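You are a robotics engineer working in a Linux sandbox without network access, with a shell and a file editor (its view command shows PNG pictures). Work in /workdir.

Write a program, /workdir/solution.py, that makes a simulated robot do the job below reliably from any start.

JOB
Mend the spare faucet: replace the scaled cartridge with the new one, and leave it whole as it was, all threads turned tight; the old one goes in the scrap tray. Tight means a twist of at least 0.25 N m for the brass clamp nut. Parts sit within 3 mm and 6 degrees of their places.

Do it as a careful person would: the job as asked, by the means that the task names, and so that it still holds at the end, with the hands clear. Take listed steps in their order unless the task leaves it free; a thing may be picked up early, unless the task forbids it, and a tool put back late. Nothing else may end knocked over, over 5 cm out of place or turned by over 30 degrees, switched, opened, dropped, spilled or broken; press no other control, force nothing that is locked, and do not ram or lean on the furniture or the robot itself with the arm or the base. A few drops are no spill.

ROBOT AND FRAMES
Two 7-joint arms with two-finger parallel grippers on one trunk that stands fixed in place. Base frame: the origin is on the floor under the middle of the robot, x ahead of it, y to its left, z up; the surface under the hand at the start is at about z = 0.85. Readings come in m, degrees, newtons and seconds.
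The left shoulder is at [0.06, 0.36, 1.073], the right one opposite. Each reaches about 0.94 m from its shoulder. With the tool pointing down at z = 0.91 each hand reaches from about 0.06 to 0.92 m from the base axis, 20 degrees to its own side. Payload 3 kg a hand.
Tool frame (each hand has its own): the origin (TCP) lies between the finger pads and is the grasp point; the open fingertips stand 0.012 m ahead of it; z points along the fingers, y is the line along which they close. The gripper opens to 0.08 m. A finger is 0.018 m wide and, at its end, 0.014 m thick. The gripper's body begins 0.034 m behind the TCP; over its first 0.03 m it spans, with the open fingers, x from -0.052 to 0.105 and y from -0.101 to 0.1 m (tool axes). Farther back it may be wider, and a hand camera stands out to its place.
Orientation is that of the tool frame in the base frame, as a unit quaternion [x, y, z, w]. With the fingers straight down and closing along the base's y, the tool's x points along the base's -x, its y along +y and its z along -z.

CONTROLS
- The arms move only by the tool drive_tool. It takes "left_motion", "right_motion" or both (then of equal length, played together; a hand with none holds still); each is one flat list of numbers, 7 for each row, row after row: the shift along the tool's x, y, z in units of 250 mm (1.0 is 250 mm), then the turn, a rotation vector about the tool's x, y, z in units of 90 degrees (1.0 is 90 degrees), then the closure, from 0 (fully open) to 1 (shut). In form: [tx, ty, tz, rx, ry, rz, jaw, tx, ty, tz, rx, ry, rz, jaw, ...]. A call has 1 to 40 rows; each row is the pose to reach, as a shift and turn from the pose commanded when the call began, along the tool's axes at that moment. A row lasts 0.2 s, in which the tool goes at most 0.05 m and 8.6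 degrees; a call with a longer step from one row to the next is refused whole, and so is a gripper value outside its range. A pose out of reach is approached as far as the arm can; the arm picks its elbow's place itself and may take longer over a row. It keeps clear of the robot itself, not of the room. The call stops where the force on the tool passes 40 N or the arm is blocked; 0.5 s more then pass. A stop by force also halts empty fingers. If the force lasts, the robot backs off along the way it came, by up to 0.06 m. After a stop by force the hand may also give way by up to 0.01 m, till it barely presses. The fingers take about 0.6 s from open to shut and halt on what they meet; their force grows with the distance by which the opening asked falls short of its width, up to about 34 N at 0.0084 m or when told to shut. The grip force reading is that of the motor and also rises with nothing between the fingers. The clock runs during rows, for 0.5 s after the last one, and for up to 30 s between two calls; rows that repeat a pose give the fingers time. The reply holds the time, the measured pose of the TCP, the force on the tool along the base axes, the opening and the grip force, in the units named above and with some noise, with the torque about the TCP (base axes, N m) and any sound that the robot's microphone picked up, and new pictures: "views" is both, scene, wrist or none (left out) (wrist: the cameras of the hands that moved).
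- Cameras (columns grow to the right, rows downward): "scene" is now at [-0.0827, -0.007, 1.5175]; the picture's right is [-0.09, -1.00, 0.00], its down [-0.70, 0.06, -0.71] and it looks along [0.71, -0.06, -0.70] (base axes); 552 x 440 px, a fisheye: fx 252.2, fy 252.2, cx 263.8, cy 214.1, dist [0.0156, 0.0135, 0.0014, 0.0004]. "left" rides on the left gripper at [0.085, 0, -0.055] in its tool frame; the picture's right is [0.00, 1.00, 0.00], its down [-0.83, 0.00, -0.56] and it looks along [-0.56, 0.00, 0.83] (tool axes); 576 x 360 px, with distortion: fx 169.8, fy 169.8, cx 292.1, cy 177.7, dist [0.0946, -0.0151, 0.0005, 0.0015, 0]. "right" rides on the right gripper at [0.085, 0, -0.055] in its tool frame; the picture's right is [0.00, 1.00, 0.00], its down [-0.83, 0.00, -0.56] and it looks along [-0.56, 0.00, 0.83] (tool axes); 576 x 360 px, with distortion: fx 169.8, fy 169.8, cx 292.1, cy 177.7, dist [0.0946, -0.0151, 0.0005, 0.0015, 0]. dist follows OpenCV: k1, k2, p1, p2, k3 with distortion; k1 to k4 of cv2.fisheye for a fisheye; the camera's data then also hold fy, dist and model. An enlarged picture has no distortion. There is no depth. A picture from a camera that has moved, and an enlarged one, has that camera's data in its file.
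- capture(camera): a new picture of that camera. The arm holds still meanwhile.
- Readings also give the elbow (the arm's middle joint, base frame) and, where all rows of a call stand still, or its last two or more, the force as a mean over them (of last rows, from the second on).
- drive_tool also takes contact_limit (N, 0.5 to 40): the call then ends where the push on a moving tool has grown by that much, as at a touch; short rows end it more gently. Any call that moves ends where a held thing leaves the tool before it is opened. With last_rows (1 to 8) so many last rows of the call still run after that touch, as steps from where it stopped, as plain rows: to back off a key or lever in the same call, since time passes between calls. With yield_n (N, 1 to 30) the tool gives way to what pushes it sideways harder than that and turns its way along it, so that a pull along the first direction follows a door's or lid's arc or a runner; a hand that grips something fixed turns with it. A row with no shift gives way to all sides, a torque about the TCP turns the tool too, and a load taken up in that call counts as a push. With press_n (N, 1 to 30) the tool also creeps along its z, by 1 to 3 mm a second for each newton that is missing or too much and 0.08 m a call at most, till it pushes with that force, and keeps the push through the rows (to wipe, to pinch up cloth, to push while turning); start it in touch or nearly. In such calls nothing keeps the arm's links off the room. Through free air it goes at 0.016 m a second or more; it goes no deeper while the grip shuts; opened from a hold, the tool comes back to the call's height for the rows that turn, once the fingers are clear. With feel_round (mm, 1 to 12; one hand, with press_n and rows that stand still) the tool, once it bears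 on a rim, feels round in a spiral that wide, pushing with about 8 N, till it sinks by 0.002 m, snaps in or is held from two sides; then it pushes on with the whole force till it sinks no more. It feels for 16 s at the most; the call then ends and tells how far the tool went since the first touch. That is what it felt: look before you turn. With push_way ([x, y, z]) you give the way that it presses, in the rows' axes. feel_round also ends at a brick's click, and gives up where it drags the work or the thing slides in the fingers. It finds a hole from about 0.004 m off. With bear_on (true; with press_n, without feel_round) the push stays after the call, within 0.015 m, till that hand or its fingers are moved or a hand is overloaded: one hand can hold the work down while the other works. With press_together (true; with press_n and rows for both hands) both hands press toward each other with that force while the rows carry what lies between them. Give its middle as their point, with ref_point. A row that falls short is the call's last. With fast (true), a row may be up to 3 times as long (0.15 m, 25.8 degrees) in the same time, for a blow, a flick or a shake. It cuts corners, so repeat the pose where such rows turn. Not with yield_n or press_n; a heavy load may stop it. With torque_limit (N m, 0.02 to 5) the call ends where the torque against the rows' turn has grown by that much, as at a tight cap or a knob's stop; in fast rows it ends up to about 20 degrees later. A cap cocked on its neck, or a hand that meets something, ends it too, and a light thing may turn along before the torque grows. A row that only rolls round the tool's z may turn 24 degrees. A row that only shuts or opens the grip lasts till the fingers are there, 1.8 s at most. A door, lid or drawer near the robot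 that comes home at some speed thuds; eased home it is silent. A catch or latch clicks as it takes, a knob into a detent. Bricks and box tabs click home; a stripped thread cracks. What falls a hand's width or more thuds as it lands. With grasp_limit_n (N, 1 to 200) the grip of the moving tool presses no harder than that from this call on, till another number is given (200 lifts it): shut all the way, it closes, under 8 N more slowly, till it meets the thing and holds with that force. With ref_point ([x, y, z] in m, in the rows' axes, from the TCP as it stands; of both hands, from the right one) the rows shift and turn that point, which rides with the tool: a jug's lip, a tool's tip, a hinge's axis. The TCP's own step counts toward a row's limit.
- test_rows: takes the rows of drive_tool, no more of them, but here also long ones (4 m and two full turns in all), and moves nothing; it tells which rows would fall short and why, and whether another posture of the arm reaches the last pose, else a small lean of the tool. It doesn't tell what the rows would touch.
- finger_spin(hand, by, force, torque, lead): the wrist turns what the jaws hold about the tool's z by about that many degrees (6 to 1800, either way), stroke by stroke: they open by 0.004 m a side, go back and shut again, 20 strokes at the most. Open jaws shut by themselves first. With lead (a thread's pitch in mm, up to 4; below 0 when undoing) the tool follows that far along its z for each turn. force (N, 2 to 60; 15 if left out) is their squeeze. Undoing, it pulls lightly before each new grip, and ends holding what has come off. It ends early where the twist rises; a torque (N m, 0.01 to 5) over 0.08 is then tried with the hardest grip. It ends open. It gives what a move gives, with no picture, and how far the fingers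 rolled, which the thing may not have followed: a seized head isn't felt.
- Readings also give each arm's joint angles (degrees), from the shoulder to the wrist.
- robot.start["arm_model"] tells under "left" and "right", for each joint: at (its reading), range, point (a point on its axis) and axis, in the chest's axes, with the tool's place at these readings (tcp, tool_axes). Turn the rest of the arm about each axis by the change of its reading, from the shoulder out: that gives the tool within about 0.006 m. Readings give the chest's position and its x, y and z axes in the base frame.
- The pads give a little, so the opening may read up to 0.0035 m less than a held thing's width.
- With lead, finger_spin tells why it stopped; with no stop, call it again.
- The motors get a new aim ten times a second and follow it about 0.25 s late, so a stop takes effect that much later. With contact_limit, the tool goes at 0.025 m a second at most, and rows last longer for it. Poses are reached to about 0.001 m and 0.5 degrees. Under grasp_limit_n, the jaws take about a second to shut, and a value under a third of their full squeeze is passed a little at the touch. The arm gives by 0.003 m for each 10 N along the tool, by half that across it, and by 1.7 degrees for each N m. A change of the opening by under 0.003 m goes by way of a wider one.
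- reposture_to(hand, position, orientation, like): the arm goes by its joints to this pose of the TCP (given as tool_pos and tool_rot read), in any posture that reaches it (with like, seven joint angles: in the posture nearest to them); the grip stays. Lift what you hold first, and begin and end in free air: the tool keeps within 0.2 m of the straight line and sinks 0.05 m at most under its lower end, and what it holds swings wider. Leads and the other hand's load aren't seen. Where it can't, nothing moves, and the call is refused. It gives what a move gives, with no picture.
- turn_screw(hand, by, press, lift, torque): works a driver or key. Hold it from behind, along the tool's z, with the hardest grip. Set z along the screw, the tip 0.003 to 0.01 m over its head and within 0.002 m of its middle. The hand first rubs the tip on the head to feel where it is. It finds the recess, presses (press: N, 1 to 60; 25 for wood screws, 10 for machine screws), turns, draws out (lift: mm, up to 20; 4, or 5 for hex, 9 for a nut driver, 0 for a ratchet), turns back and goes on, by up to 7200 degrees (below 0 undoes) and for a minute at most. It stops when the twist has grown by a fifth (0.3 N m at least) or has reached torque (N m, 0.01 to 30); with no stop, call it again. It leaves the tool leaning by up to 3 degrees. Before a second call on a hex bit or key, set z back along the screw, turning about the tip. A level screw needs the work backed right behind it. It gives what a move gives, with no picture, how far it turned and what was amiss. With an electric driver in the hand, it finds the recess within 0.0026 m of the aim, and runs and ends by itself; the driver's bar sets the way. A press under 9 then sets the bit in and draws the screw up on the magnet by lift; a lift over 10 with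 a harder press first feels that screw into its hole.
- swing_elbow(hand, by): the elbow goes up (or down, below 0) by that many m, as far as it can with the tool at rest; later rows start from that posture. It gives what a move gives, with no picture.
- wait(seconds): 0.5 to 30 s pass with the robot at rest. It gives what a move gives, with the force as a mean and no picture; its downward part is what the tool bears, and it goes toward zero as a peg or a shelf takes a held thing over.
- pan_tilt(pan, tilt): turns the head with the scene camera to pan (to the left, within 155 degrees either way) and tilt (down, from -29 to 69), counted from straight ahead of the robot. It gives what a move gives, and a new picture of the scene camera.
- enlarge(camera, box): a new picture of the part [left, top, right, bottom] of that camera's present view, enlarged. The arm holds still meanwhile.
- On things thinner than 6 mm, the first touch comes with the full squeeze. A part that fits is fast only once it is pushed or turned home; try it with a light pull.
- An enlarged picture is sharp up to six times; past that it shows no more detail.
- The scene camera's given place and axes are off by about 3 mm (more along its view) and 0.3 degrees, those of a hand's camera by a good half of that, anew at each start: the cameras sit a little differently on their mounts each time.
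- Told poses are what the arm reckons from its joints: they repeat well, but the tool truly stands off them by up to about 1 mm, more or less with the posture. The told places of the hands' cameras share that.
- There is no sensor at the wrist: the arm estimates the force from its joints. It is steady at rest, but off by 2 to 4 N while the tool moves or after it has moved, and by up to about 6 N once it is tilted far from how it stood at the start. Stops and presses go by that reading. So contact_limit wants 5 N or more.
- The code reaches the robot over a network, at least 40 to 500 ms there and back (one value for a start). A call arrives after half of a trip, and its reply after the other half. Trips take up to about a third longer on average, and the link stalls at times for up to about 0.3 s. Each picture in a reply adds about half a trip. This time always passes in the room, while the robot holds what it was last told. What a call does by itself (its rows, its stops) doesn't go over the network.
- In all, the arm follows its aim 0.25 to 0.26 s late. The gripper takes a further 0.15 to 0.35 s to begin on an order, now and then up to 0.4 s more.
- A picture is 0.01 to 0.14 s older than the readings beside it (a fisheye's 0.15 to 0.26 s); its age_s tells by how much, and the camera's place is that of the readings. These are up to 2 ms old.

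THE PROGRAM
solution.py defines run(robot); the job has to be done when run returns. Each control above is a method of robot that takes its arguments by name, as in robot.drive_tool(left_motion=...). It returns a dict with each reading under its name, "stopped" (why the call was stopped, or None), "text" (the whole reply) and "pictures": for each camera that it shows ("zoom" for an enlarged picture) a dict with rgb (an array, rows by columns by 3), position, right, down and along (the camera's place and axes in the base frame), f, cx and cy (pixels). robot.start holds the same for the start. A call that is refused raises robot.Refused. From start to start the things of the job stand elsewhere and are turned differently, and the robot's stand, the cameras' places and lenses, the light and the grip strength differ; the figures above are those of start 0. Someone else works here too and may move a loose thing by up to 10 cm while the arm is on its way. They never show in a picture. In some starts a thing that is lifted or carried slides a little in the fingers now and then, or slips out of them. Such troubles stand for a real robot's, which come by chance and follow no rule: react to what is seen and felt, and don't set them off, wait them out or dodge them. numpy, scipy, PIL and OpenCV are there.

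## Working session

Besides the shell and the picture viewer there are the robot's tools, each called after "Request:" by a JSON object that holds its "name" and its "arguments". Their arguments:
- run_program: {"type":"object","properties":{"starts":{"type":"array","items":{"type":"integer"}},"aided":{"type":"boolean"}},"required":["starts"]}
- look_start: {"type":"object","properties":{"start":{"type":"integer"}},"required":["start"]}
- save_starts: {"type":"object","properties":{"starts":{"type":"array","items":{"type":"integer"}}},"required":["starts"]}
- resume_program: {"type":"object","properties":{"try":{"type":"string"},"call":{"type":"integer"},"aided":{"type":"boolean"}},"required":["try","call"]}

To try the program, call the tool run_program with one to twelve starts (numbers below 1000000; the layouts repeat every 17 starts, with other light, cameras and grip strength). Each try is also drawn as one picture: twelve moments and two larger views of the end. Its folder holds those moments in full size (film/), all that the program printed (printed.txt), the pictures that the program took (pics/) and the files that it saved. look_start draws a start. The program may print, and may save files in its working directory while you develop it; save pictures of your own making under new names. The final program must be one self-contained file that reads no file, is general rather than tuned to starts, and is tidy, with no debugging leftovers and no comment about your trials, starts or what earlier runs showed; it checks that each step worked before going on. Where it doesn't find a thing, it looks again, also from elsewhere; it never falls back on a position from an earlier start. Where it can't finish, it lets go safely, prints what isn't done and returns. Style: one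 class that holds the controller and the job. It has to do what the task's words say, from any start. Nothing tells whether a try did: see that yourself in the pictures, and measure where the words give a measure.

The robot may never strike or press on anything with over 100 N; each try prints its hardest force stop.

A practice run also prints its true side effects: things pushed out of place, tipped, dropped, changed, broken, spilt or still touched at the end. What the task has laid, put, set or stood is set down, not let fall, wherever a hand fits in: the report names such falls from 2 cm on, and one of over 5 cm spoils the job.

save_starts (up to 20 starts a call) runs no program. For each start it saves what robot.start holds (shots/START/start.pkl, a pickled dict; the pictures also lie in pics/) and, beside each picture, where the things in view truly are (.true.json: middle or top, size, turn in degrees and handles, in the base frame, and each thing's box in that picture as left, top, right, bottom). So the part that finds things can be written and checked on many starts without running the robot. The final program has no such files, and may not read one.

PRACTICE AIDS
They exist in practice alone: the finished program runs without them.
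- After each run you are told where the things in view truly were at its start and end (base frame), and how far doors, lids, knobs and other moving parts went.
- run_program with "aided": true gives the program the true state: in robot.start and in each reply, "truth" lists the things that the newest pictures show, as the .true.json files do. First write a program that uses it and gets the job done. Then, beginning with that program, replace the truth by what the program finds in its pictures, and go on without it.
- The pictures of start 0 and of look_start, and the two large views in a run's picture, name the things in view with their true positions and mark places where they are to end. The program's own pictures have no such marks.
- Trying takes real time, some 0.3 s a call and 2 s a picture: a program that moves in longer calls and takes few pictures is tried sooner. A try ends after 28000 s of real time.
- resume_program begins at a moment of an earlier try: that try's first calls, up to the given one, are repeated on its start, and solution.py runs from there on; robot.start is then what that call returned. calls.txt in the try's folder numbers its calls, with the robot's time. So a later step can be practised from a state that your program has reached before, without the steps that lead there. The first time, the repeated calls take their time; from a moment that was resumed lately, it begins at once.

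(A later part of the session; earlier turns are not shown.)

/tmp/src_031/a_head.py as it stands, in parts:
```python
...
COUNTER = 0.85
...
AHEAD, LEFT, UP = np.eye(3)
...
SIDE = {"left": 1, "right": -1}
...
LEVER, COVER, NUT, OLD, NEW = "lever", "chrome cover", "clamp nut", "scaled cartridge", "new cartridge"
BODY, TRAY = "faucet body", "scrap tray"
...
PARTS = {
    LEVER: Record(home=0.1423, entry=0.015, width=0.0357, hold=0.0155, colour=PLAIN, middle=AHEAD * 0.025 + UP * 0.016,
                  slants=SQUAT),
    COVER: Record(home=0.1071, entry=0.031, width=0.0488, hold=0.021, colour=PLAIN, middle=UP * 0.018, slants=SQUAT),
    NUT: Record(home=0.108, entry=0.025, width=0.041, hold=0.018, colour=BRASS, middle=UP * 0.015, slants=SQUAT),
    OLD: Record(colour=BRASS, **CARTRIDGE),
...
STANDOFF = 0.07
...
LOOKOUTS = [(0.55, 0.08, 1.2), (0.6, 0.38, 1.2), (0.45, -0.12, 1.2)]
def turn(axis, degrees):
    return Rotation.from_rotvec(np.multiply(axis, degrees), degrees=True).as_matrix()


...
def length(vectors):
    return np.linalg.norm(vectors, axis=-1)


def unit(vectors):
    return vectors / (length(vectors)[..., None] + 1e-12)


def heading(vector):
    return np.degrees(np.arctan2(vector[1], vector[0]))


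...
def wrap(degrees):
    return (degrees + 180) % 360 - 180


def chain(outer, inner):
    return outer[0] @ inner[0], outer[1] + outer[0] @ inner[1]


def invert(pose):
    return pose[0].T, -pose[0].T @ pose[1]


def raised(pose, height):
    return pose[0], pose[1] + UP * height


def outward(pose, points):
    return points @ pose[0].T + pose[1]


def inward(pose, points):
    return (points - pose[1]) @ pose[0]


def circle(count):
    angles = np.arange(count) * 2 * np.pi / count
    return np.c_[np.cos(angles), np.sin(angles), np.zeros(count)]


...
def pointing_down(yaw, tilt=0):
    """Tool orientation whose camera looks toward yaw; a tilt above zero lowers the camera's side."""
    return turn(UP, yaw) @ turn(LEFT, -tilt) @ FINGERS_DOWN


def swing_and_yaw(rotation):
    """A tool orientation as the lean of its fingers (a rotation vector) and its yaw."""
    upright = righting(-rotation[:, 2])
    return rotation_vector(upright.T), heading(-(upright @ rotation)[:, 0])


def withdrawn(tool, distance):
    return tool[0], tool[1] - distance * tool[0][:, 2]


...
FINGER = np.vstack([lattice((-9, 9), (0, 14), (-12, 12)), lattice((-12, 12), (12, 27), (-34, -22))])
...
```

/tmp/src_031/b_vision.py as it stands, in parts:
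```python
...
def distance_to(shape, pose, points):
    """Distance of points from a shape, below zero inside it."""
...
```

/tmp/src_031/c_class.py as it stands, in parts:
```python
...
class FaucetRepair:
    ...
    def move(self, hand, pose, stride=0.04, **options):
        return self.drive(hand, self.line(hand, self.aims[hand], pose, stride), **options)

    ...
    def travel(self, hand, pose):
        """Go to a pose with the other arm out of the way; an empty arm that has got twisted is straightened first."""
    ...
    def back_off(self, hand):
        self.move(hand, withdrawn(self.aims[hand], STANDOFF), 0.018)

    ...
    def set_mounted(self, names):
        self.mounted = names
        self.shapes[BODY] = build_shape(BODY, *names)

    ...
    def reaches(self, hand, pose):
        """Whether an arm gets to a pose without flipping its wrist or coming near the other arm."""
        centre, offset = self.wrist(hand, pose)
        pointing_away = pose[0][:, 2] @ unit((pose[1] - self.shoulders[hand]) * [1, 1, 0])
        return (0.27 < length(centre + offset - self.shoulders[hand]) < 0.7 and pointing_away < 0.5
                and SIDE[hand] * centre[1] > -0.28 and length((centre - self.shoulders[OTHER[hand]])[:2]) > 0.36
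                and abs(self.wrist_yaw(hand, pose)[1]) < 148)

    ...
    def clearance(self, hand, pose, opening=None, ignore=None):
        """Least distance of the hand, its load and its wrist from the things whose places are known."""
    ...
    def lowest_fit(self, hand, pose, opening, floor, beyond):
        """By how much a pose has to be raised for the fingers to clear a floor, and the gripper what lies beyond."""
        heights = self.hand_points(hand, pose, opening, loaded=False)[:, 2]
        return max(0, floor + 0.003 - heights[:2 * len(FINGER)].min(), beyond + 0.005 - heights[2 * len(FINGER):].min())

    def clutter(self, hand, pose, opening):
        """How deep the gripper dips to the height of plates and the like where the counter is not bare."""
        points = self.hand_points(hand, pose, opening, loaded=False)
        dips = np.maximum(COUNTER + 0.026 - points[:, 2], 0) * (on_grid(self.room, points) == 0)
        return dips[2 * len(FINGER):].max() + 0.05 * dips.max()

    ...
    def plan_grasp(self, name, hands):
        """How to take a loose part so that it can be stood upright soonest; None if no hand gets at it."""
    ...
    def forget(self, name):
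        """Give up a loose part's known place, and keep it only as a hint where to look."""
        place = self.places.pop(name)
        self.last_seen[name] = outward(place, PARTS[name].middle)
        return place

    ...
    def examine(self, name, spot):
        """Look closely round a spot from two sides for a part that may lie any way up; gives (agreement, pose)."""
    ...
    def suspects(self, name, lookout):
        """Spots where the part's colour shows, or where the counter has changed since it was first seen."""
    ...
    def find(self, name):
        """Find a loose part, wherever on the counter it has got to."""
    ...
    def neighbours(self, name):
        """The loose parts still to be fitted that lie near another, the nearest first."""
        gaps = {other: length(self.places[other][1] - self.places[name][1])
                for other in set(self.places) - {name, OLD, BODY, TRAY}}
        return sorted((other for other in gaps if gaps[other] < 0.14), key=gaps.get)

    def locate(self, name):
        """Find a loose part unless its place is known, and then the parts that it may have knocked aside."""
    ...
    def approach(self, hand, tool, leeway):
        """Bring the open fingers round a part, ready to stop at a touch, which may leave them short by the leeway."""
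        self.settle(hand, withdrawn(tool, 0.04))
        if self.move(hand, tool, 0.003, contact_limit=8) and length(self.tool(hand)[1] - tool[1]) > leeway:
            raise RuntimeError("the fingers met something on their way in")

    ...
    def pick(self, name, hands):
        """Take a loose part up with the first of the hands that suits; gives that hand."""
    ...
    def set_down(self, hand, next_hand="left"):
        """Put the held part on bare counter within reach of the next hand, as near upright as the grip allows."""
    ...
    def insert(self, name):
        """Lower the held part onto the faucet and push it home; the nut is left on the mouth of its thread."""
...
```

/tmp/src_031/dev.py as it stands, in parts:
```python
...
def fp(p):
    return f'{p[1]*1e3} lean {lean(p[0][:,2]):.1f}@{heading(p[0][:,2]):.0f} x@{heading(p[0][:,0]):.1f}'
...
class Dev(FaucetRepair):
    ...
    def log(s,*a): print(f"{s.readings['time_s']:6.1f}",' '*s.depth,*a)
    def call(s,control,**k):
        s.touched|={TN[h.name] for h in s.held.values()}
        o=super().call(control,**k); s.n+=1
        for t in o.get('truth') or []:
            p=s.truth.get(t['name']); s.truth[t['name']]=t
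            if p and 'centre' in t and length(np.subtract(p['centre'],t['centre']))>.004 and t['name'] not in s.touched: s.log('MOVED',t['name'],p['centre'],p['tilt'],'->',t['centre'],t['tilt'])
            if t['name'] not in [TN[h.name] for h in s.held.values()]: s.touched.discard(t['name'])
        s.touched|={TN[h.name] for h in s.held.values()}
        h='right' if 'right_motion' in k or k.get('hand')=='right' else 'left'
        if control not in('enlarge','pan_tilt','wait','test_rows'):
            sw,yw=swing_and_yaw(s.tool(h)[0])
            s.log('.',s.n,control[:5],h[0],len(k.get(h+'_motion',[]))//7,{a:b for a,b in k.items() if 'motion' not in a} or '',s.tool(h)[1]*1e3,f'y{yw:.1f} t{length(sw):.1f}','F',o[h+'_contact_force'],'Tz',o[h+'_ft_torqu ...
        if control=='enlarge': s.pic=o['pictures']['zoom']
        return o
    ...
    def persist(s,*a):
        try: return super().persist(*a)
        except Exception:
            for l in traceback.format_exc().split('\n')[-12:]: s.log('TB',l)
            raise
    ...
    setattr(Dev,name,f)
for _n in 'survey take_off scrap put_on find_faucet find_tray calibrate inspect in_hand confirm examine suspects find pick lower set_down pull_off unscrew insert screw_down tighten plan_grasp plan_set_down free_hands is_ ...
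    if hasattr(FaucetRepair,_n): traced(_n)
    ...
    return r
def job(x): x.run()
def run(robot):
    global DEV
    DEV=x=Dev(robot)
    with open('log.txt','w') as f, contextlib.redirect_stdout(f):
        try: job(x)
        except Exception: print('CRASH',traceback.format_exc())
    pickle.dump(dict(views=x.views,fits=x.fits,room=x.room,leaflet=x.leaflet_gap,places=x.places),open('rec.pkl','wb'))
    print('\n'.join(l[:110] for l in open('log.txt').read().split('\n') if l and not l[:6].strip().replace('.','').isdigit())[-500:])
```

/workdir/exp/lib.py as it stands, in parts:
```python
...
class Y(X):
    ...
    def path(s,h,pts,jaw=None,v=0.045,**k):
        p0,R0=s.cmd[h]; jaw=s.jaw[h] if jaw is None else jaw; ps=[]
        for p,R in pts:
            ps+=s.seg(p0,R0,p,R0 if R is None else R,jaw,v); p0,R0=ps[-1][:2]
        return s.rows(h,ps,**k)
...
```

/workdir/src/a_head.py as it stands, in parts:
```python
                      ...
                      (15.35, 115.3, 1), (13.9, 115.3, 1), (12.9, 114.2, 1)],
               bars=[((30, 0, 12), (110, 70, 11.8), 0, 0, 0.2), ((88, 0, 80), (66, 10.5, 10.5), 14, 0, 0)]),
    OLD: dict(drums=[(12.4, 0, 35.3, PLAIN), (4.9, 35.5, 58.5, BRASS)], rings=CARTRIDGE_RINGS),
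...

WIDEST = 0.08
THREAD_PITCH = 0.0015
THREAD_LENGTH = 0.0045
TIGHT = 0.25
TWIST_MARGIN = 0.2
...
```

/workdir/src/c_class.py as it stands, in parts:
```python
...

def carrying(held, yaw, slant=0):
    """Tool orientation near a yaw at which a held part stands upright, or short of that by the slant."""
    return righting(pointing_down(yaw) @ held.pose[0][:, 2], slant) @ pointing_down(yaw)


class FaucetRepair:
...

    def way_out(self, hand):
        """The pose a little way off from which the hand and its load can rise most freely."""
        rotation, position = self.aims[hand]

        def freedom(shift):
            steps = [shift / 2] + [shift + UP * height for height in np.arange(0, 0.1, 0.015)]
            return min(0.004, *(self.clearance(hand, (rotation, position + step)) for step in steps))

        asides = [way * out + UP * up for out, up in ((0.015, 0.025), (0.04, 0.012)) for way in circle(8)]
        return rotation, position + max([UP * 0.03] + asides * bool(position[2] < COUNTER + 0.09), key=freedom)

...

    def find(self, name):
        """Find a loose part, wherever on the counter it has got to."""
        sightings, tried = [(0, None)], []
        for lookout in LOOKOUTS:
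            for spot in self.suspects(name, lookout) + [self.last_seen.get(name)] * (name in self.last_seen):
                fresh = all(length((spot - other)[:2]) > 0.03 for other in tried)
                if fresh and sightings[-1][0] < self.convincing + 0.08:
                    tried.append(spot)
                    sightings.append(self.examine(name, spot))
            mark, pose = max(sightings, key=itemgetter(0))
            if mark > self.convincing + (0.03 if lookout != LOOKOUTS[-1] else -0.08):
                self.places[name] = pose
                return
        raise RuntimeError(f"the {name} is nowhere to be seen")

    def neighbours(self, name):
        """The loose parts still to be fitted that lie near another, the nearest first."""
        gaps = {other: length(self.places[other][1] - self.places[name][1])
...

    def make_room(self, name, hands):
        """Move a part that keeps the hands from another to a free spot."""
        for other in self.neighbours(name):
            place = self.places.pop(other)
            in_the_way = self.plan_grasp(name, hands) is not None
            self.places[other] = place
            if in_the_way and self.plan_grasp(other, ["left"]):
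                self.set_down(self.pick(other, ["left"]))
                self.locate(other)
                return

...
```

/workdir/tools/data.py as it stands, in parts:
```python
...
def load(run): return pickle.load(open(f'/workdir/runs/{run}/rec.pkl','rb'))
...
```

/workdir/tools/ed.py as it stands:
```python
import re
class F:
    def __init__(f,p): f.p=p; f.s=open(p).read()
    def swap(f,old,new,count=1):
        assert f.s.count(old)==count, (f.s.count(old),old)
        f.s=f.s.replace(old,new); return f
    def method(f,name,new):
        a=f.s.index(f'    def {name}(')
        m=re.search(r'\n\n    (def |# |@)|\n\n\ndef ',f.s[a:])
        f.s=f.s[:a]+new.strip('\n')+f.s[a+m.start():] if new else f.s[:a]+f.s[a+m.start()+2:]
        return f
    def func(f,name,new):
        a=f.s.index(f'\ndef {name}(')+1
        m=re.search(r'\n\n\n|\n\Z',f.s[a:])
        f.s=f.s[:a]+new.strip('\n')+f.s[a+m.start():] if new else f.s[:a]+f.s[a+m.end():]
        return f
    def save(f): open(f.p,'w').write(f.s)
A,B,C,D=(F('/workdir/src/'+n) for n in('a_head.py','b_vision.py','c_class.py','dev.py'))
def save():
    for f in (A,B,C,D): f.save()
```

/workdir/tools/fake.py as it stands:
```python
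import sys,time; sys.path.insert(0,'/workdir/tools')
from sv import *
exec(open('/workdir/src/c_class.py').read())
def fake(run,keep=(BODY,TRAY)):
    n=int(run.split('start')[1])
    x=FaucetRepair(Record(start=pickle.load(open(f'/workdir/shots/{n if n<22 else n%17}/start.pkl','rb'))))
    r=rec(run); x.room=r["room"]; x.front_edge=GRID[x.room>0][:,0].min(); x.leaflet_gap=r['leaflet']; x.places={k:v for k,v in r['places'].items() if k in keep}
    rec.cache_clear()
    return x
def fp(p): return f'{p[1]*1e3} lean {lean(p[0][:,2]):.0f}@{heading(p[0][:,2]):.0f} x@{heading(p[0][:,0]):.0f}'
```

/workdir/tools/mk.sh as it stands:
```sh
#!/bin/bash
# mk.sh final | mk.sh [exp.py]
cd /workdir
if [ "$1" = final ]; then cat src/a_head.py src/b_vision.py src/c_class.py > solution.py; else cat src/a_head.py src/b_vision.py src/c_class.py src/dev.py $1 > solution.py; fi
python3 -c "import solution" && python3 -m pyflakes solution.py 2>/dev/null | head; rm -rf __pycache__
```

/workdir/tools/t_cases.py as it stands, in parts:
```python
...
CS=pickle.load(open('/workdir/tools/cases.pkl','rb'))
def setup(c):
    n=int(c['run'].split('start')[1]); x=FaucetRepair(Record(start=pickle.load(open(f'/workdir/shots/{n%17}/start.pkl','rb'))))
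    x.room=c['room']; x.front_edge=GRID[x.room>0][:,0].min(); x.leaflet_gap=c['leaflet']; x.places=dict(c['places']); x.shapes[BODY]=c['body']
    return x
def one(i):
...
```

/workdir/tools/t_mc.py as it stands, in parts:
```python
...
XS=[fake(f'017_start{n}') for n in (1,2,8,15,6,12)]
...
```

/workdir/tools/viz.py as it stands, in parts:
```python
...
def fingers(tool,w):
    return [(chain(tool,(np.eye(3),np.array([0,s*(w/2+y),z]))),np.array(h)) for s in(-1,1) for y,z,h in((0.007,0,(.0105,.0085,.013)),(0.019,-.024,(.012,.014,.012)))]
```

```bash
cd /workdir; cat > /tmp/e2.py <<'EOF'
import sys; sys.path.insert(0,'tools')
from ed import *
C.swap('''    def way_out(self, hand):''','''    def graspable(self, name, hands, changes):
        """Whether a hand would get at a part if some things stood elsewhere."""
        places, self.places = self.places, {**self.places, **changes}
        plan = self.plan_grasp(name, hands)
        self.places = places
        return plan is not None

    def try_nudge(self, name, hands, stroke):
        """A hand and the pose from which its shut fingers can push a part by a stroke; None if there is none."""
        pose, way = self.places[name], unit(stroke)
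        surface = outward(pose, self.shapes[name].surface)
        beside, floor = (surface - outward(pose, PARTS[name].middle)) @ np.cross(UP, way), surface[:, 2].min()
        for offset, tilt, yaw, hand in product((0, -0.016, 0.016, -0.04, 0.04), (0, -15, 15, -28, 28, -40, -50),
                                               range(0, 360, 15), hands):
            touched = min(surface[abs(beside - offset) < 0.008], key=way.dot, default=None)
            if touched is None:
                continue
            tool = pointing_down(yaw, tilt), np.r_[(touched - RUN_UP * way)[:2], floor]
            tool = raised(tool, self.lowest_fit(hand, tool, SHUT, floor + 0.002, COUNTER + 0.008))
            steps = [(tool[0], tool[1] + share * stroke) for share in np.linspace(0, 1, 5)]
            exits = [withdrawn(step, share * STANDOFF) for step in steps[::4] for share in (0.3, 0.6, 1)]
            if (tool[1][2] < floor + 0.028 and all(self.reaches(hand, step) for step in steps + exits)
                    and all(self.clearance(hand, step, SHUT) > 0.003 for step in [tool] + exits[:3])
                    and all(self.clearance(hand, step, SHUT, name) > 0.003 for step in steps + exits)
                    and max(self.clutter(hand, step, SHUT) for step in steps) < 0.002):
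                return hand, tool
        return None

    def plan_nudge(self, name, hands):
        """The shortest push that slides a cornered part to where it can be grasped: hand, pose, stroke; else None."""
        rotation, position = self.places[name]
        surface = outward(self.places[name], self.shapes[name].surface) + UP * 0.002
        for distance, way in product((0.02, 0.04, 0.07), circle(12) @ self.places[BODY][0].T):
            swept = surface + np.linspace(0, distance * way, 8)[1:, None]
            if all(distance_to(self.shapes[other], place, swept).min() > -0.002
                   for other, place in self.places.items() if other != name):
                stroke = (distance + RUN_UP / 2) * way
                plan = self.try_nudge(name, hands, stroke)
                if plan and self.graspable(name, hands, {name: (rotation, position + distance * way)}):
                    return *plan, stroke
        return None

    def way_out(self, hand):''')
A.swap("WIDEST = 0.08\n","WIDEST = 0.08\nSHUT = 0.001\nRUN_UP = 0.022\n")
save()
EOF
python3 /tmp/e2.py; cat > tools/t_nudge.py <<'EOF'
from t_mc import *
import t_cases
def scene(k):
    if k[0]=='case':
        c=t_cases.CS[k[1]]; return t_cases.setup(c),c['name']
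    if k[0]=='310':
        x=fake('018_start4'); x.set_mounted([OLD,NUT,COVER])
        x.places={BODY:(turn(UP,-91),np.array([.668,.150,.85])),TRAY:(turn(UP,90),np.array([.72,-.14,.85])),LEVER:(turn(UP,-92),np.array([.634,.093,.875]))}
        if k[1]: x.places[NEW]=(np.eye(3),np.array([.56,.058,.85]))
        return x,LEVER
    name,seed=k; x=XS[seed%len(XS)]; keep=x.plan_grasp; x.plan_grasp=lambda *a:None; one(k); del x.plan_grasp
    return x,name
def go(k):
    x,name=scene(k); t=time.process_time(); g=x.plan_grasp(name,['left','right']); p=x.plan_nudge(name,['left','right']); B=x.places[BODY]
    s=f"{k} {fp(chain(invert(B),x.places[name]))} grasp {g and round(g.cost)} cpu {time.process_time()-t:.0f} "
    if p:
        sw,yw=swing_and_yaw(p[1][0]); s+=f"{p[0]} at {inward(B,p[1][1])*1e3} tilt {length(sw):.0f} yaw {wrap(yw-heading(B[0][:,0])):.0f} stroke {p[2]@B[0]*1e3}"
    return s
if __name__=='__main__':
    K=[('310',0),('310',1),('case',153),('case',95)]+[(COVER,i) for i in (4,11,51)]+[(NUT,i) for i in (11,21,28)]+[(NEW,i) for i in (16,25,31,41,43)]
    with Pool(2) as P: print('\n'.join(P.map(go,K,1)))
EOF
cd tools; time python3 t_nudge.py
```

```text
('310', 0) [ 58. -33.  25.] lean 0@0 x@-1 grasp 408 cpu 6 left at [ 27. -58.  45.] tilt 28 yaw 106 stroke [27. 16.  0.]
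('310', 1) [ 58. -33.  25.] lean 0@0 x@-1 grasp 419 cpu 6 left at [ 27. -58.  45.] tilt 28 yaw 106 stroke [27. 16.  0.]
('case', 153) [ 56. -46.  32.] lean 21@36 x@9 grasp None cpu 5 right at [ 17. -48.  46.] tilt 50 yaw -116 stroke [31.  0.  0.]
('case', 95) [90. 60. 54.] lean 175@-157 x@-162 grasp 626 cpu 19 
('chrome cover', 4) [105. -25.  49.] lean 90@58 x@58 grasp None cpu 19 left at [113. -55.  45.] tilt 28 yaw -87 stroke [25. 44.  0.]
('chrome cover', 11) [105.  -8.  60.] lean 180@145 x@-35 grasp None cpu 3 right at [ 60. -17.  45.] tilt 40 yaw -89 stroke [31.  0.  0.]
('chrome cover', 51) [-47. -40.  49.] lean 90@52 x@52 grasp None cpu 4 left at [ -5. -60.  45.] tilt 28 yaw 73 stroke [-27.  16.   0.]
('clamp nut', 11) [105.  -8.  54.] lean 180@145 x@-35 grasp None cpu 3 right at [ 64. -16.  45.] tilt 40 yaw -89 stroke [31.  0.  0.]
('clamp nut', 21) [ 59. -10.  54.] lean 180@-6 x@174 grasp None cpu 41 
('clamp nut', 28) [71. -4. 25.] lean 0@0 x@25 grasp None cpu 33 
('new cartridge', 16) [ 66. -20.  37.] lean 90@33 x@33 grasp None cpu 26 left at [ 52. -39.  45.] tilt 50 yaw -72 stroke [44. 25.  0.]
('new cartridge', 25) [ 81. -41.  37.] lean 90@102 x@102 grasp None cpu 9 left at [ 58. -62.  44.] tilt 15 yaw -90 stroke [16. 27.  0.]
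('new cartridge', 31) [50. 23. 37.] lean 90@-85 x@-85 grasp None cpu 5 left at [ 29. -37.  44.] tilt 15 yaw -90 stroke [31. -0.  0.]
('new cartridge', 41) [ 64. -42.  37.] lean 90@75 x@75 grasp None cpu 6 left at [ 36. -38.  45.] tilt 28 yaw -89 stroke [27. 16.  0.]
('new cartridge', 43) [ 14. -46.  37.] lean 90@47 x@47 grasp None cpu 44 
real	2m19.028s
user	3m51.743s
sys	0m0.500s
```

```bash
cd /workdir; cp /tmp/src_031/*.py src/; cat > /tmp/e2.py <<'EOF'
import sys; sys.path.insert(0,'tools')
from ed import *
C.swap('''    def way_out(self, hand):''','''    def try_nudge(self, name, hand, tool, stroke):
        """Whether the shut fingers can come to a pose beside a part, push it by a stroke and leave again."""
        steps = [(tool[0], tool[1] + share * stroke) for share in np.linspace(0, 1, 7)]
        entry, leaving = ([withdrawn(step, share * STANDOFF) for share in (0, 0.3, 0.6, 1)] for step in steps[::6])
        return (all(self.reaches(hand, step) and self.clearance(hand, step, SHUT) > 0.003 for step in entry)
                and all(self.reaches(hand, step) and self.clearance(hand, step, SHUT, name) > 0.003
                        and self.clutter(hand, step, SHUT) < 0.002 for step in leaving + steps))

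    def plan_nudge(self, name, hands):
        """How to slide a cornered part toward the open: the hand, its first pose and the stroke; else None."""
        def gaps(points):
            return np.min([distance_to(self.shapes[other], place, points)
                           for other, place in self.places.items() if other != name], axis=0)

        def confinement(stroke):
            over = np.r_[(surface.mean(0) + stroke)[:2], COUNTER + 0.075]
            return 0.2 * length(stroke) + 0.3 * max(over[0] - self.places[BODY][1][0] + 0.04, 0) - min(gaps(over), 0.05)

        surface = outward(self.places[name], self.shapes[name].surface)
        strokes = [distance * way for distance in (0.03, 0.055, 0.08) for way in circle(12) @ self.places[BODY][0].T]
        for stroke in sorted(strokes, key=confinement):
            if gaps(surface + np.linspace(0, stroke, 8)[1:, None]).min() > min(gaps(surface).min(), 0) - 0.002:
                for tool, hand in product(pushing_poses(surface, unit(stroke)), hands):
                    if self.try_nudge(name, hand, tool, stroke):
                        return hand, tool, stroke
        return None

    def way_out(self, hand):''')
C.swap('''def carrying(held''','''def pushing_poses(surface, way):
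    """Tool poses that put the shut fingers just behind a part's surface, as seen along a way."""
    beside = (surface - surface.mean(0)) @ np.cross(UP, way)
    lanes = [surface[abs(beside - offset) < 0.012] for offset in (0, -0.02, 0.02, -0.045, 0.045)]
    for lane, tilt, yaw in product(filter(len, lanes), (0, -15, 15, -28, 28, -40, -50), range(0, 360, 15)):
        rotation = pointing_down(heading(way) + yaw, tilt)
        tips = np.vstack([FINGER, FINGER * [1, -1, 1]]) @ rotation.T
        tips = tips[tips[:, 2] <= tips[:, 2].min() + np.ptp(lane[:, 2])] + lane.mean(0)
        yield rotation, (lane.mean(0) + way * ((lane @ way).min() - (tips @ way).max() - 0.005)
                         + UP * (lane[:, 2].min() - tips[:, 2].min() + 0.004))


def carrying(held''')
A.swap("WIDEST = 0.08\n","WIDEST = 0.08\nSHUT = 0.001\n")
save()
EOF
python3 /tmp/e2.py; cd tools; time python3 t_nudge.py
```

```text
('310', 0) [ 58. -33.  25.] lean 0@0 x@-1 grasp 408 cpu 14 left at [163.   1.  44.] tilt 40 yaw -75 stroke [-69. -40.   0.]
('310', 1) [ 58. -33.  25.] lean 0@0 x@-1 grasp 419 cpu 11 left at [159.  -1.  44.] tilt 40 yaw -60 stroke [-69. -40.   0.]
('case', 153) [ 56. -46.  32.] lean 21@36 x@9 grasp None cpu 3 left at [145.  -4.  46.] tilt 40 yaw -75 stroke [-15. -26.   0.]
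('case', 95) [90. 60. 54.] lean 175@-157 x@-162 grasp 626 cpu 5 left at [-13.  54.  45.] tilt 50 yaw 150 stroke [30. -0.  0.]
('chrome cover', 4) [105. -25.  49.] lean 90@58 x@58 grasp None cpu 8 left at [ 63. -28.  44.] tilt 28 yaw -90 stroke [80. -0.  0.]
('chrome cover', 11) [105.  -8.  60.] lean 180@145 x@-35 grasp None cpu 8 right at [122.  40.  44.] tilt 50 yaw 45 stroke [ -0. -30.   0.]
('chrome cover', 51) [-47. -40.  49.] lean 90@52 x@52 grasp None cpu 7 left at [-55.  30.  44.] tilt 28 yaw -15 stroke [  0. -55.   0.]
('clamp nut', 11) [105.  -8.  54.] lean 180@145 x@-35 grasp None cpu 8 left at [157.   4.  44.] tilt 50 yaw -60 stroke [-69. -40.   0.]
('clamp nut', 21) [ 59. -10.  54.] lean 180@-6 x@174 grasp None cpu 14 left at [ 59. -51.  44.] tilt 40 yaw -90 stroke [-0. 30.  0.]
('clamp nut', 28) [71. -4. 25.] lean 0@0 x@25 grasp None cpu 13 left at [ 86. -45.  44.] tilt 40 yaw -75 stroke [-0. 30.  0.]
('new cartridge', 16) [ 66. -20.  37.] lean 90@33 x@33 grasp None cpu 13 left at [ 93. -47.  44.] tilt 40 yaw -75 stroke [-0. 30.  0.]
('new cartridge', 25) [ 81. -41.  37.] lean 90@102 x@102 grasp None cpu 10 right at [129.  -9.  44.] tilt 40 yaw -90 stroke [-26. -15.   0.]
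('new cartridge', 31) [50. 23. 37.] lean 90@-85 x@-85 grasp None cpu 13 left at [ 53. -55.  44.] tilt 28 yaw -90 stroke [-0. 30.  0.]
('new cartridge', 41) [ 64. -42.  37.] lean 90@75 x@75 grasp None cpu 10 left at [118.  -8.  44.] tilt 40 yaw -75 stroke [-48. -28.   0.]
('new cartridge', 43) [ 14. -46.  37.] lean 90@47 x@47 grasp None cpu 8 right at [ 84. -12.  44.] tilt 50 yaw -90 stroke [-69. -40.   0.]
real	1m18.728s
user	2m26.875s
sys	0m0.460s
```

```bash
cd /workdir; cat > /tmp/sp.py <<'EOF'
import sys,json; sys.path.insert(0,'/workdir/tools')
from fake import *
B=(turn(UP,-91),np.array([.668,.150,.85]))
out=[]
for n in ('008','242','239','240'):
    j=json.load(open(f'/workdir/runs/031_start310/pics/{n}_zoom.json')); im=cv2.imread(f'/workdir/runs/031_start310/pics/{n}_zoom.png')
    j=j.get('camera',j) if isinstance(j.get('camera'),dict) else j
    R=np.array([j[k] for k in('right','down','along')]); e=np.array(j['position'])
    def pr(p):
        s=(outward(B,np.array(p)/1e3)-e)@R.T; return np.array([j['cx'],j['cy']])+j['f']*s[...,:2]/s[...,2:]
    c=pr([135,0,80]); h=int(abs(pr([135,45,80])-c).max())+5; S=260/h
    M=np.array([[S,0,260-S*c[0]],[0,S,260-S*c[1]]]); o=cv2.warpAffine(im,M,(520,520),flags=cv2.INTER_CUBIC)
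    q=lambda p:tuple((pr(p)*S+M[:,2]).astype(int).tolist())
    for z in (60,70,80,90):
        for x in (120,140,160): cv2.circle(o,q([x,0,z]),2,(0,255,0) if z!=60 else (0,0,255),-1)
    out.append(o)
cv2.imwrite('/workdir/v/a.png',np.vstack([np.hstack(out[:2]),np.hstack(out[2:])]))
EOF
python3 /tmp/sp.py
```

```text
(no output)
```

View /workdir/v/a.png

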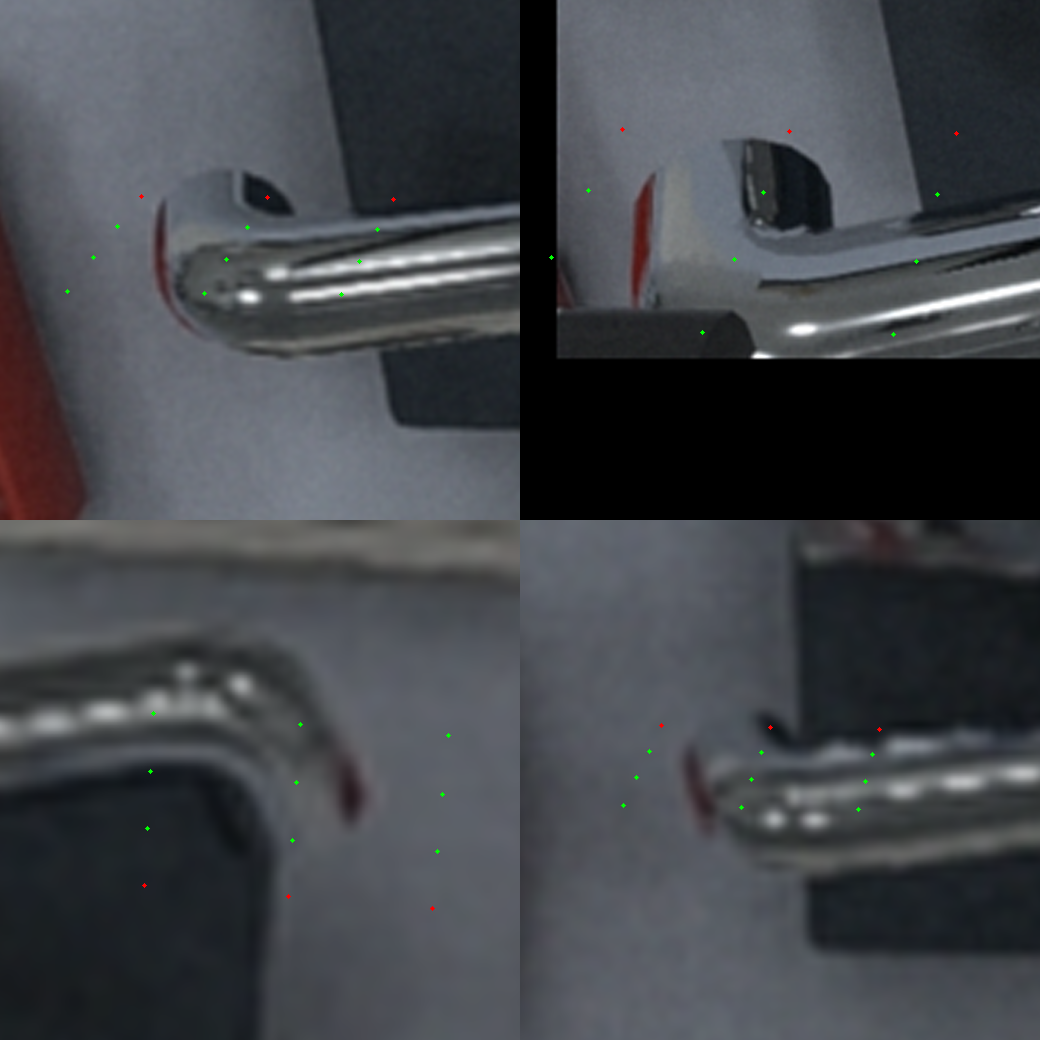

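```bash
cd /workdir; cat > /tmp/e3.py <<'EOF'
import sys; sys.path.insert(0,'tools')
from ed import *
A.swap('''((88, 0, 80), (66, 10.5, 10.5), 14, 0, 0)]),''','''((85, 0, 79.3), (63, 10.5, 10.5), 14, 0, 0),
                     ((143, 0, 80), (11, 11, 10), 0, 0, 0)]),''')
C.method('make_room','''    def nudge(self, name, hand, tool, stroke):
        """Slide a loose part along with the shut fingers."""
        self.openings[hand] = SHUT
        self.travel(hand, withdrawn(tool, STANDOFF))
        self.forget(name)
        self.approach(hand, tool, 0.008)
        self.move(hand, (tool[0], self.aims[hand][1] + stroke), 0.003, contact_limit=8)
        self.back_off(hand)

    def make_room(self, name, hands):
        """Take away a part that keeps the hands from another, or else push that other one toward the open."""
        for other in self.neighbours(name):
            place = self.places.pop(other)
            in_the_way = self.plan_grasp(name, hands) is not None
            self.places[other] = place
            if in_the_way and self.plan_grasp(other, ["left"]):
                self.set_down(self.pick(other, ["left"]))
                self.locate(other)
                return
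        plan = self.plan_nudge(name, hands)
        if plan:
            self.nudge(name, *plan)
''')
D.swap("is_home hand_over'","is_home nudge plan_nudge make_room'")
save()
EOF
python3 /tmp/e3.py; cat > exp/res310.py <<'EOF'

_Dev=Dev
def Dev(robot):
    now=dict(robot.start); robot.start=pickle.load(open('/workdir/shots/310/start.pkl','rb'))
    x=_Dev(robot); x.readings.update(now); x.aims={h:x.tool(h) for h in SIDE}
    x.set_mounted([OLD,NUT,COVER])
    return x
EOF
tools/mk.sh exp/res310.py
```

```text
(no output)
```

Request:
{"name": "save_starts", "arguments": {"starts": [310]}}

```text
shots/310: start.pkl, pics/000_scene.true.json, pics/000_right.true.json, pics/000_left.true.json
```

Request:
{"name": "resume_program", "arguments": {"try": "031_start310", "call": 57, "aided": true}}

```text
start 310: the program ran to its end; ended at 2635 s after 697 calls; force stops 0; side effects: none; picture: runs/033_start310/film.png
truly, at the start (base frame, m): faucet body middle [0.667, 0.113, 0.907], turned -91.0 degrees; cartridge middle [0.56, 0.058, 0.88], turned 89.0 degrees; chrome cover middle [0.668, 0.15, 0.975], turned -91.0 degrees; faucet lever middle [0.667, 0.118, 1.009], turned -91.0 degrees; spare scrap top [0.72, -0.14, 0.854], turned -90.0 degrees; spares pad middle [0.49, 0.23, 0.853], turned -90.0 degrees; side plate middle [0.525, -0.18, 0.86], turned -90.0 degrees; scrap tray middle [0.72, -0.14, 0.865], turned -90.0 degrees
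truly, at the end (base frame, m): faucet body middle [0.667, 0.113, 0.907], turned -91.0 degrees; cartridge middle [0.56, 0.058, 0.88], turned 89.0 degrees; chrome cover middle [0.668, 0.15, 0.975], turned -91.0 degrees; faucet lever middle [0.633, 0.062, 0.887], turned -92.0 degrees; scaled cartridge middle [0.668, 0.15, 0.977], turned -91.0 degrees; spare scrap top [0.72, -0.14, 0.854], turned -90.0 degrees; dish rack middle [0.64, -0.58, 0.913], turned -90.0 degrees; spares pad middle [0.49, 0.23, 0.853], turned -90.0 degrees; side plate middle [0.525, -0.18, 0.86], turned -90.0 degrees
be seen; taking the step up again
the lever is nowhere to be seen; taking the step up again
the lever is no longer where it was; taking the step up again
the lever is no longer where it was; taking the step up again
the lever is nowhere to be seen; taking the step up again
the lever is nowhere to be seen; taking the step up again
the lever is nowhere to be seen; taking the step up again
Stopped: too many attempts. Not done: take off the lever, take off the chrome cover, take off the clamp nut, s
```

```bash
cd /workdir; cat tools/hl.sh; grep -v ' \. [0-9]' runs/033_start310/log.txt | head -150 | cut -c1-170 | tail -105
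```

```text
#!/bin/bash
# high-level log: hl.sh run t0 t1 [width]
awk -v a=$2 -v b=$3 '{ if ($1+0>0) t=$1; if (t>=a && t<=b) print }' runs/$1/log.txt | grep -v "fit#" | grep -v "^ *[0-9.]* *\. \|TB\|free_hands\|> find\|< find\|> pick\|> set_down\|< set_down\|< lower" | sed -E 's/ +/ /g; s/ cpu [0-9.]+//; s/ z \[[0-9., ]*\]//; s/(chrome|clamp|scaled|cartridge) //g' | cut -c1-${4:-170}
 264.6      hunt#18 v[30, 31] 0.41 [741.  464.9 849. ] lean 119.1@179 x@-101.3
 264.6     < examine lever (0.4111, [741.  464.9 849. ] lean 119.1@179 x@-101.3)  cpu 12.2   TRUE [633.  62. 887.] tilt 21 yaw -92.0 z [0.853, 0.922]
 283.5     < suspects lever ()  cpu 0.2   TRUE [633.  62. 887.] tilt 21 yaw -92.0 z [0.853, 0.922]
the lever is nowhere to be seen; taking the step up again
 283.5  > free_hands <bound method traced.<locals>.f of <<run_path>.Dev object at 0x7f8a2b1a8d70>>
 283.5  < free_hands   cpu 0.0 
 283.5  > take_off lever
 283.5   > inspect lever
 290.9    fit#19 v[34, 35] 0.66 [667.5 149.6 850. ] lean 0.0@0 x@-91.3
 290.9    fit#20 v[34, 35] 0.38 [667.6 149.8 850. ] lean 0.0@0 x@-91.3
 290.9    fit#21 v[34, 35] 0.66 [667.5 149.6 850. ] lean 0.0@0 x@-91.3
 290.9    fit#22 v[34, 35] 0.14 [667.5 156.6 992.9] lean 1.3@-61 x@-97.2
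 290.9    hunt#23 v[34, 35] 0.34 [ 644.9  147.5 1004.8] lean 98.1@-2 x@-93.9
 290.9   < inspect lever   cpu 13.3   TRUE [633.  62. 887.] tilt 21 yaw -92.0 z [0.853, 0.922]
 290.9   > pick lever (left, right)
 290.9    > find lever
 308.9     < suspects lever ([ 752. -220.  850.], [ 700. -224.  850.])  cpu 0.2   TRUE [633.  62. 887.] tilt 21 yaw -92.0 z [0.853, 0.922]
 308.9     > examine lever [ 752. -220.  850.]
 315.9      hunt#24 v[38, 39] 0.34 [ 691.1 -242.5  884.9] lean 140.4@89 x@7.3
 315.9     < examine lever (0.3414, [ 691.1 -242.5  884.9] lean 140.4@89 x@7.3)  cpu 12.7   TRUE [633.  62. 887.] tilt 21 yaw -92.0 z [0.853, 0.922]
 315.9     > examine lever [ 700. -224.  850.]
 333.1      hunt#25 v[40, 41] 0.34 [ 756.5 -242.9  884.4] lean 139.7@90 x@-175.7
 333.1     < examine lever (0.345, [ 756.5 -242.9  884.4] lean 139.7@90 x@-175.7)  cpu 12.5   TRUE [633.  62. 887.] tilt 21 yaw -92.0 z [0.853, 0.922]
 352.2     < suspects lever ([724. 128. 850.])  cpu 0.3   TRUE [633.  62. 887.] tilt 21 yaw -92.0 z [0.853, 0.922]
 352.2     > examine lever [724. 128. 850.]
 366.3      hunt#26 v[44, 45] 0.29 [760.5  94.7 884.8] lean 46.3@-0 x@95.9
 366.3     < examine lever (0.2857, [760.5  94.7 884.8] lean 46.3@-0 x@95.9)  cpu 11.5   TRUE [633.  62. 887.] tilt 21 yaw -92.0 z [0.853, 0.922]
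 382.2     < suspects lever ()  cpu 0.2   TRUE [633.  62. 887.] tilt 21 yaw -92.0 z [0.853, 0.922]
the lever is nowhere to be seen; taking the step up again
 382.2  > free_hands <bound method traced.<locals>.f of <<run_path>.Dev object at 0x7f8a2b1a8d70>>
 382.2  < free_hands   cpu 0.0 
 382.2  > take_off lever
 382.2   > inspect lever
 389.7    fit#27 v[48, 49] 0.83 [667.5 149.9 850. ] lean 0.0@0 x@-91.2
 389.7    fit#28 v[48, 49] 0.44 [667.6 150.1 850. ] lean 0.0@0 x@-91.3
 389.7    fit#29 v[48, 49] 0.83 [667.5 149.9 850. ] lean 0.0@0 x@-91.2
 389.7    fit#30 v[48, 49] 0.13 [663.1 150.3 997.5] lean 2.4@-64 x@-90.3
 389.7    hunt#31 v[48, 49] 0.36 [699.9 129.2 962.4] lean 50.8@-0 x@117.8
 389.7   < inspect lever   cpu 13.8   TRUE [633.  62. 887.] tilt 21 yaw -92.0 z [0.853, 0.922]
 389.7   > pick lever (left, right)
 389.7    > find lever
 408.2     < suspects lever ([ 752. -224.  850.], [704. 392. 850.], [ 696. -224.  850.])  cpu 0.2   TRUE [633.  62. 887.] tilt 21 yaw -92.0 z [0.853, 0.922]
 408.2     > examine lever [ 752. -224.  850.]
 415.4      hunt#32 v[52, 53] 0.39 [ 699.6 -241.   857. ] lean 138.9@89 x@6.9
 415.4     < examine lever (0.3855, [ 699.6 -241.   857. ] lean 138.9@89 x@6.9)  cpu 13.8   TRUE [633.  62. 887.] tilt 21 yaw -92.0 z [0.853, 0.922]
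 415.4     > examine lever [704. 392. 850.]
 437.8      hunt#33 v[54, 55] 0.39 [740.5 431.6 849.6] lean 118.4@179 x@-97.9
 437.8     < examine lever (0.3921, [740.5 431.6 849.6] lean 118.4@179 x@-97.9)  cpu 14.0   TRUE [633.  62. 887.] tilt 21 yaw -92.0 z [0.853, 0.922]
 437.8     > examine lever [ 696. -224.  850.]
 461.4      hunt#34 v[56, 57] 0.32 [ 741.  -241.9  887. ] lean 144.0@90 x@-176.5
 461.4     < examine lever (0.3249, [ 741.  -241.9  887. ] lean 144.0@90 x@-176.5)  cpu 12.7   TRUE [633.  62. 887.] tilt 21 yaw -92.0 z [0.853, 0.922]
 480.1     < suspects lever ([288. 540. 850.], [288. 488. 850.], [ 348. -228.  850.], [ 288. -228.  850.])  cpu 0.3   TRUE [633.  62. 887.] tilt 21 yaw -92.0 z [0.853, 0.
 480.1     > examine lever [288. 540. 850.]
 488.3      hunt#35 v[60, 61] 0.45 [277.1 511.8 856.4] lean 58.3@-0 x@73.6
 488.3     < examine lever (0.4499, [277.1 511.8 856.4] lean 58.3@-0 x@73.6)  cpu 13.8   TRUE [633.  62. 887.] tilt 21 yaw -92.0 z [0.853, 0.922]
 488.3     > examine lever [288. 488. 850.]
 507.2      hunt#36 v[62, 63] 0.33 [277.6 473.3 885.9] lean 89.9@-163 x@-72.7
 507.2     < examine lever (0.3298, [277.6 473.3 885.9] lean 89.9@-163 x@-72.7)  cpu 14.0   TRUE [633.  62. 887.] tilt 21 yaw -92.0 z [0.853, 0.922]
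 507.2     > examine lever [ 348. -228.  850.]
 529.8      hunt#37 v[64, 65] 0.48 [ 335.6 -259.3  874.1] lean 52.9@180 x@107.4
 529.8     < examine lever (0.4776, [ 335.6 -259.3  874.1] lean 52.9@180 x@107.4)  cpu 13.3   TRUE [633.  62. 887.] tilt 21 yaw -92.0 z [0.853, 0.922]
 529.8     > examine lever [ 288. -228.  850.]
 549.6      hunt#38 v[66, 67] 0.34 [ 334.  -182.   850.7] lean 89.0@-172 x@-81.4
 549.6     < examine lever (0.3431, [ 334.  -182.   850.7] lean 89.0@-172 x@-81.4)  cpu 14.1   TRUE [633.  62. 887.] tilt 21 yaw -92.0 z [0.853, 0.922]
 577.7     < suspects lever ([604. 480. 850.], [344. -76. 850.], [648. 456. 850.], [404. 112. 850.])  cpu 0.3   TRUE [633.  62. 887.] tilt 21 yaw -92.0 z [0.853, 0.922]
 577.7     > examine lever [604. 480. 850.]
 587.0      hunt#39 v[70, 71] 0.40 [592.2 460.9 872.9] lean 51.0@-7 x@-68.2
 587.0     < examine lever (0.4008, [592.2 460.9 872.9] lean 51.0@-7 x@-68.2)  cpu 13.9   TRUE [633.  62. 887.] tilt 21 yaw -92.0 z [0.853, 0.922]
 587.0     > examine lever [344. -76. 850.]
 618.2      hunt#40 v[72, 73] 0.35 [356.4 -45.3 849.5] lean 54.0@-1 x@111.7
 618.2     < examine lever (0.3494, [356.4 -45.3 849.5] lean 54.0@-1 x@111.7)  cpu 14.3   TRUE [633.  62. 887.] tilt 21 yaw -92.0 z [0.853, 0.922]
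 618.2     > examine lever [648. 456. 850.]
 641.0      hunt#41 v[74, 75] 0.48 [678.2 510.6 854.5] lean 112.8@170 x@-97.4
 641.0     < examine lever (0.4817, [678.2 510.6 854.5] lean 112.8@170 x@-97.4)  cpu 14.8   TRUE [633.  62. 887.] tilt 21 yaw -92.0 z [0.853, 0.922]
 641.0     > examine lever [404. 112. 850.]
 663.2      hunt#42 v[76, 77] 0.38 [360.8  87.4 847.7] lean 68.7@-0 x@99.2
 663.2     < examine lever (0.3771, [360.8  87.4 847.7] lean 68.7@-0 x@99.2)  cpu 14.3   TRUE [633.  62. 887.] tilt 21 yaw -92.0 z [0.853, 0.922]
 663.2    < find lever   cpu 153.8   TRUE [633.  62. 887.] tilt 21 yaw -92.0 z [0.853, 0.922]
 663.2    < plan_grasp lever cost=134.4 hand=left tool=[676.3 510.9 859.8] lean 159.4@6 x@170.8 opening=0.05664 width=0.0357  cpu 0.6   TRUE [633.  62. 887.] tilt 21 yaw 
 683.1     fit#43 v[78] 0.15 [665.8 505.3 854.5] lean 112.9@177 x@-90.8
 683.1    < confirm lever False  cpu 0.2   TRUE [633.  62. 887.] tilt 21 yaw -92.0 z [0.853, 0.922]
the lever is no longer where it was; taking the step up again
 683.1  > free_hands <bound method traced.<locals>.f of <<run_path>.Dev object at 0x7f8a2b1a8d70>>
 683.1  < free_hands   cpu 0.0 
 683.1  > take_off lever
 683.1   > inspect lever
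 690.7    fit#44 v[79, 80] 0.63 [667.7 149.7 850. ] lean 0.0@0 x@-91.4
 690.7    fit#45 v[79, 80] 0.39 [667.7 149.7 850. ] lean 0.0@0 x@-91.4
 690.7    fit#46 v[79, 80] 0.63 [667.7 149.7 850. ] lean 0.0@0 x@-91.4
 690.7    fit#47 v[79, 80] 0.14 [665.4 153.4 996.9] lean 1.4@-8 x@-97.1
 690.7    hunt#48 v[79, 80] 0.35 [ 644.5  145.9 1007.4] lean 0.5@18 x@3.8
 690.7   < inspect lever   cpu 14.4   TRUE [633.  62. 887.] tilt 21 yaw -92.0 z [0.853, 0.922]
 690.7   > pick lever (left, right)
 690.7    > find lever
 709.7     < suspects lever ([ 752. -220.  850.], [ 696. -220.  850.])  cpu 0.2   TRUE [633.  62. 887.] tilt 21 yaw -92.0 z [0.853, 0.922]
 709.7     > examine lever [ 752. -220.  850.]
 716.8      hunt#49 v[83, 84] 0.35 [ 700.5 -249.8  878.5] lean 140.0@90 x@-16.2
 716.8     < examine lever (0.3506, [ 700.5 -249.8  878.5] lean 140.0@90 x@-16.2)  cpu 9.2   TRUE [633.  62. 887.] tilt 21 yaw -92.0 z [0.853, 0.922]
 716.8     > examine lever [ 696. -220.  850.]
 730.5      hunt#50 v[85, 86] 0.33 [ 752.4 -242.6  884.8] lean 140.2@90 x@-175.4
 730.5     < examine lever (0.3253, [ 752.4 -242.6  884.8] lean 140.2@90 x@-175.4)  cpu 9.0   TRUE [633.  62. 887.] tilt 21 yaw -92.0 z [0.853, 0.922]
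 730.5     > examine lever [660.4 488.4 846.2]
 748.7      hunt#51 v[87, 88] 0.36 [683.7 518.2 841.6] lean 49.2@-1 x@-88.1
 748.7     < examine lever (0.3629, [683.7 518.2 841.6] lean 49.2@-1 x@-88.1)  cpu 9.3   TRUE [633.  62. 887.] tilt 21 yaw -92.0 z [0.853, 0.922]
 762.8     < suspects lever ([728. 128. 850.], [288. 552. 850.], [748.  44. 850.])  cpu 0.2   TRUE [633.  62. 887.] tilt 21 yaw -92.0 z [0.853, 0.922]
```

```bash
cd /workdir; cat > /tmp/e4.py <<'EOF'
import sys; sys.path.insert(0,'tools')
from ed import *
C.method('find','''    def find(self, name):
        """Find a loose part, wherever on the counter or, half hidden, round the faucet's foot it has got to."""
        sightings, tried = [(0, None)], []
        hints = [[self.last_seen[name]] if name in self.last_seen else [], [],
                 list(outward(self.places[BODY], 0.06 * circle(5)))]
        for lookout, hinted in zip(LOOKOUTS, hints):
            for spot in self.suspects(name, lookout) + hinted:
                fresh = all(length((spot - other)[:2]) > 0.03 for other in tried)
                if fresh and sightings[-1][0] < self.convincing + 0.08:
                    tried.append(spot)
                    sightings.append(self.examine(name, spot))
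            mark, pose = max(sightings, key=itemgetter(0))
            if mark > self.convincing + (0.03 if lookout != LOOKOUTS[-1] else -0.08):
                self.places[name] = pose
                return
        raise RuntimeError(f"the {name} is nowhere to be seen")
''')
D.swap("    def call(s,control,**k):\n","    def call(s,control,**k):\n        if time.time()-T0>LIMIT: raise KeyboardInterrupt('time guard')\n")
D.swap("def job(x): x.run()","T0=time.time(); LIMIT=2400\ndef job(x): x.run()")
D.swap("except Exception: print('CRASH'","except BaseException: print('CRASH'")
save()
EOF
python3 /tmp/e4.py; cat >> exp/res310.py <<'EOF'
LIMIT=600
def job(x):
    x.persist(x.survey,NEW)
    x.last_seen[LEVER]=np.array([.633,.07,.9]); inner=x.suspects
    x.suspects=lambda n,l:[x.last_seen[n]]+inner(n,l)
    x.persist(x.take_off,LEVER)
EOF
tools/mk.sh exp/res310.py
```

```text
(no output)
```

Request:
{"name": "resume_program", "arguments": {"try": "031_start310", "call": 57, "aided": true}}

```text
start 310: the program ran to its end; ended at 321 s after 105 calls; force stops 0; side effects: none; picture: runs/034_start310/film.png
truly, at the start (base frame, m): faucet body middle [0.667, 0.113, 0.907], turned -91.0 degrees; cartridge middle [0.56, 0.058, 0.88], turned 89.0 degrees; chrome cover middle [0.668, 0.15, 0.975], turned -91.0 degrees; faucet lever middle [0.667, 0.118, 1.009], turned -91.0 degrees; spare scrap top [0.72, -0.14, 0.854], turned -90.0 degrees; spares pad middle [0.49, 0.23, 0.853], turned -90.0 degrees; side plate middle [0.525, -0.18, 0.86], turned -90.0 degrees; scrap tray middle [0.72, -0.14, 0.865], turned -90.0 degrees
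truly, at the end (base frame, m): faucet body middle [0.667, 0.113, 0.907], turned -91.0 degrees; cartridge middle [0.56, 0.058, 0.88], turned 89.0 degrees; chrome cover middle [0.668, 0.15, 0.975], turned -91.0 degrees; faucet lever middle [0.608, 0.272, 0.866], turned -139.0 degrees; scaled cartridge middle [0.668, 0.15, 0.977], turned -91.0 degrees; spare scrap top [0.72, -0.14, 0.854], turned -90.0 degrees; spares pad middle [0.49, 0.23, 0.853], turned -90.0 degrees; faucet leaflet middle [0.911, 0.088, 0.983], turned -90.0 degrees; dish rack middle [0.64, -0.58, 0.913], turned -90.0 degrees; side plate middle [0.525, -0.18, 0.86], turned -90.0 degrees; scrap tray middle [0.72, -0.14, 0.865], turned -90.0 degrees
no hand could get at the lever; taking the step up again
```

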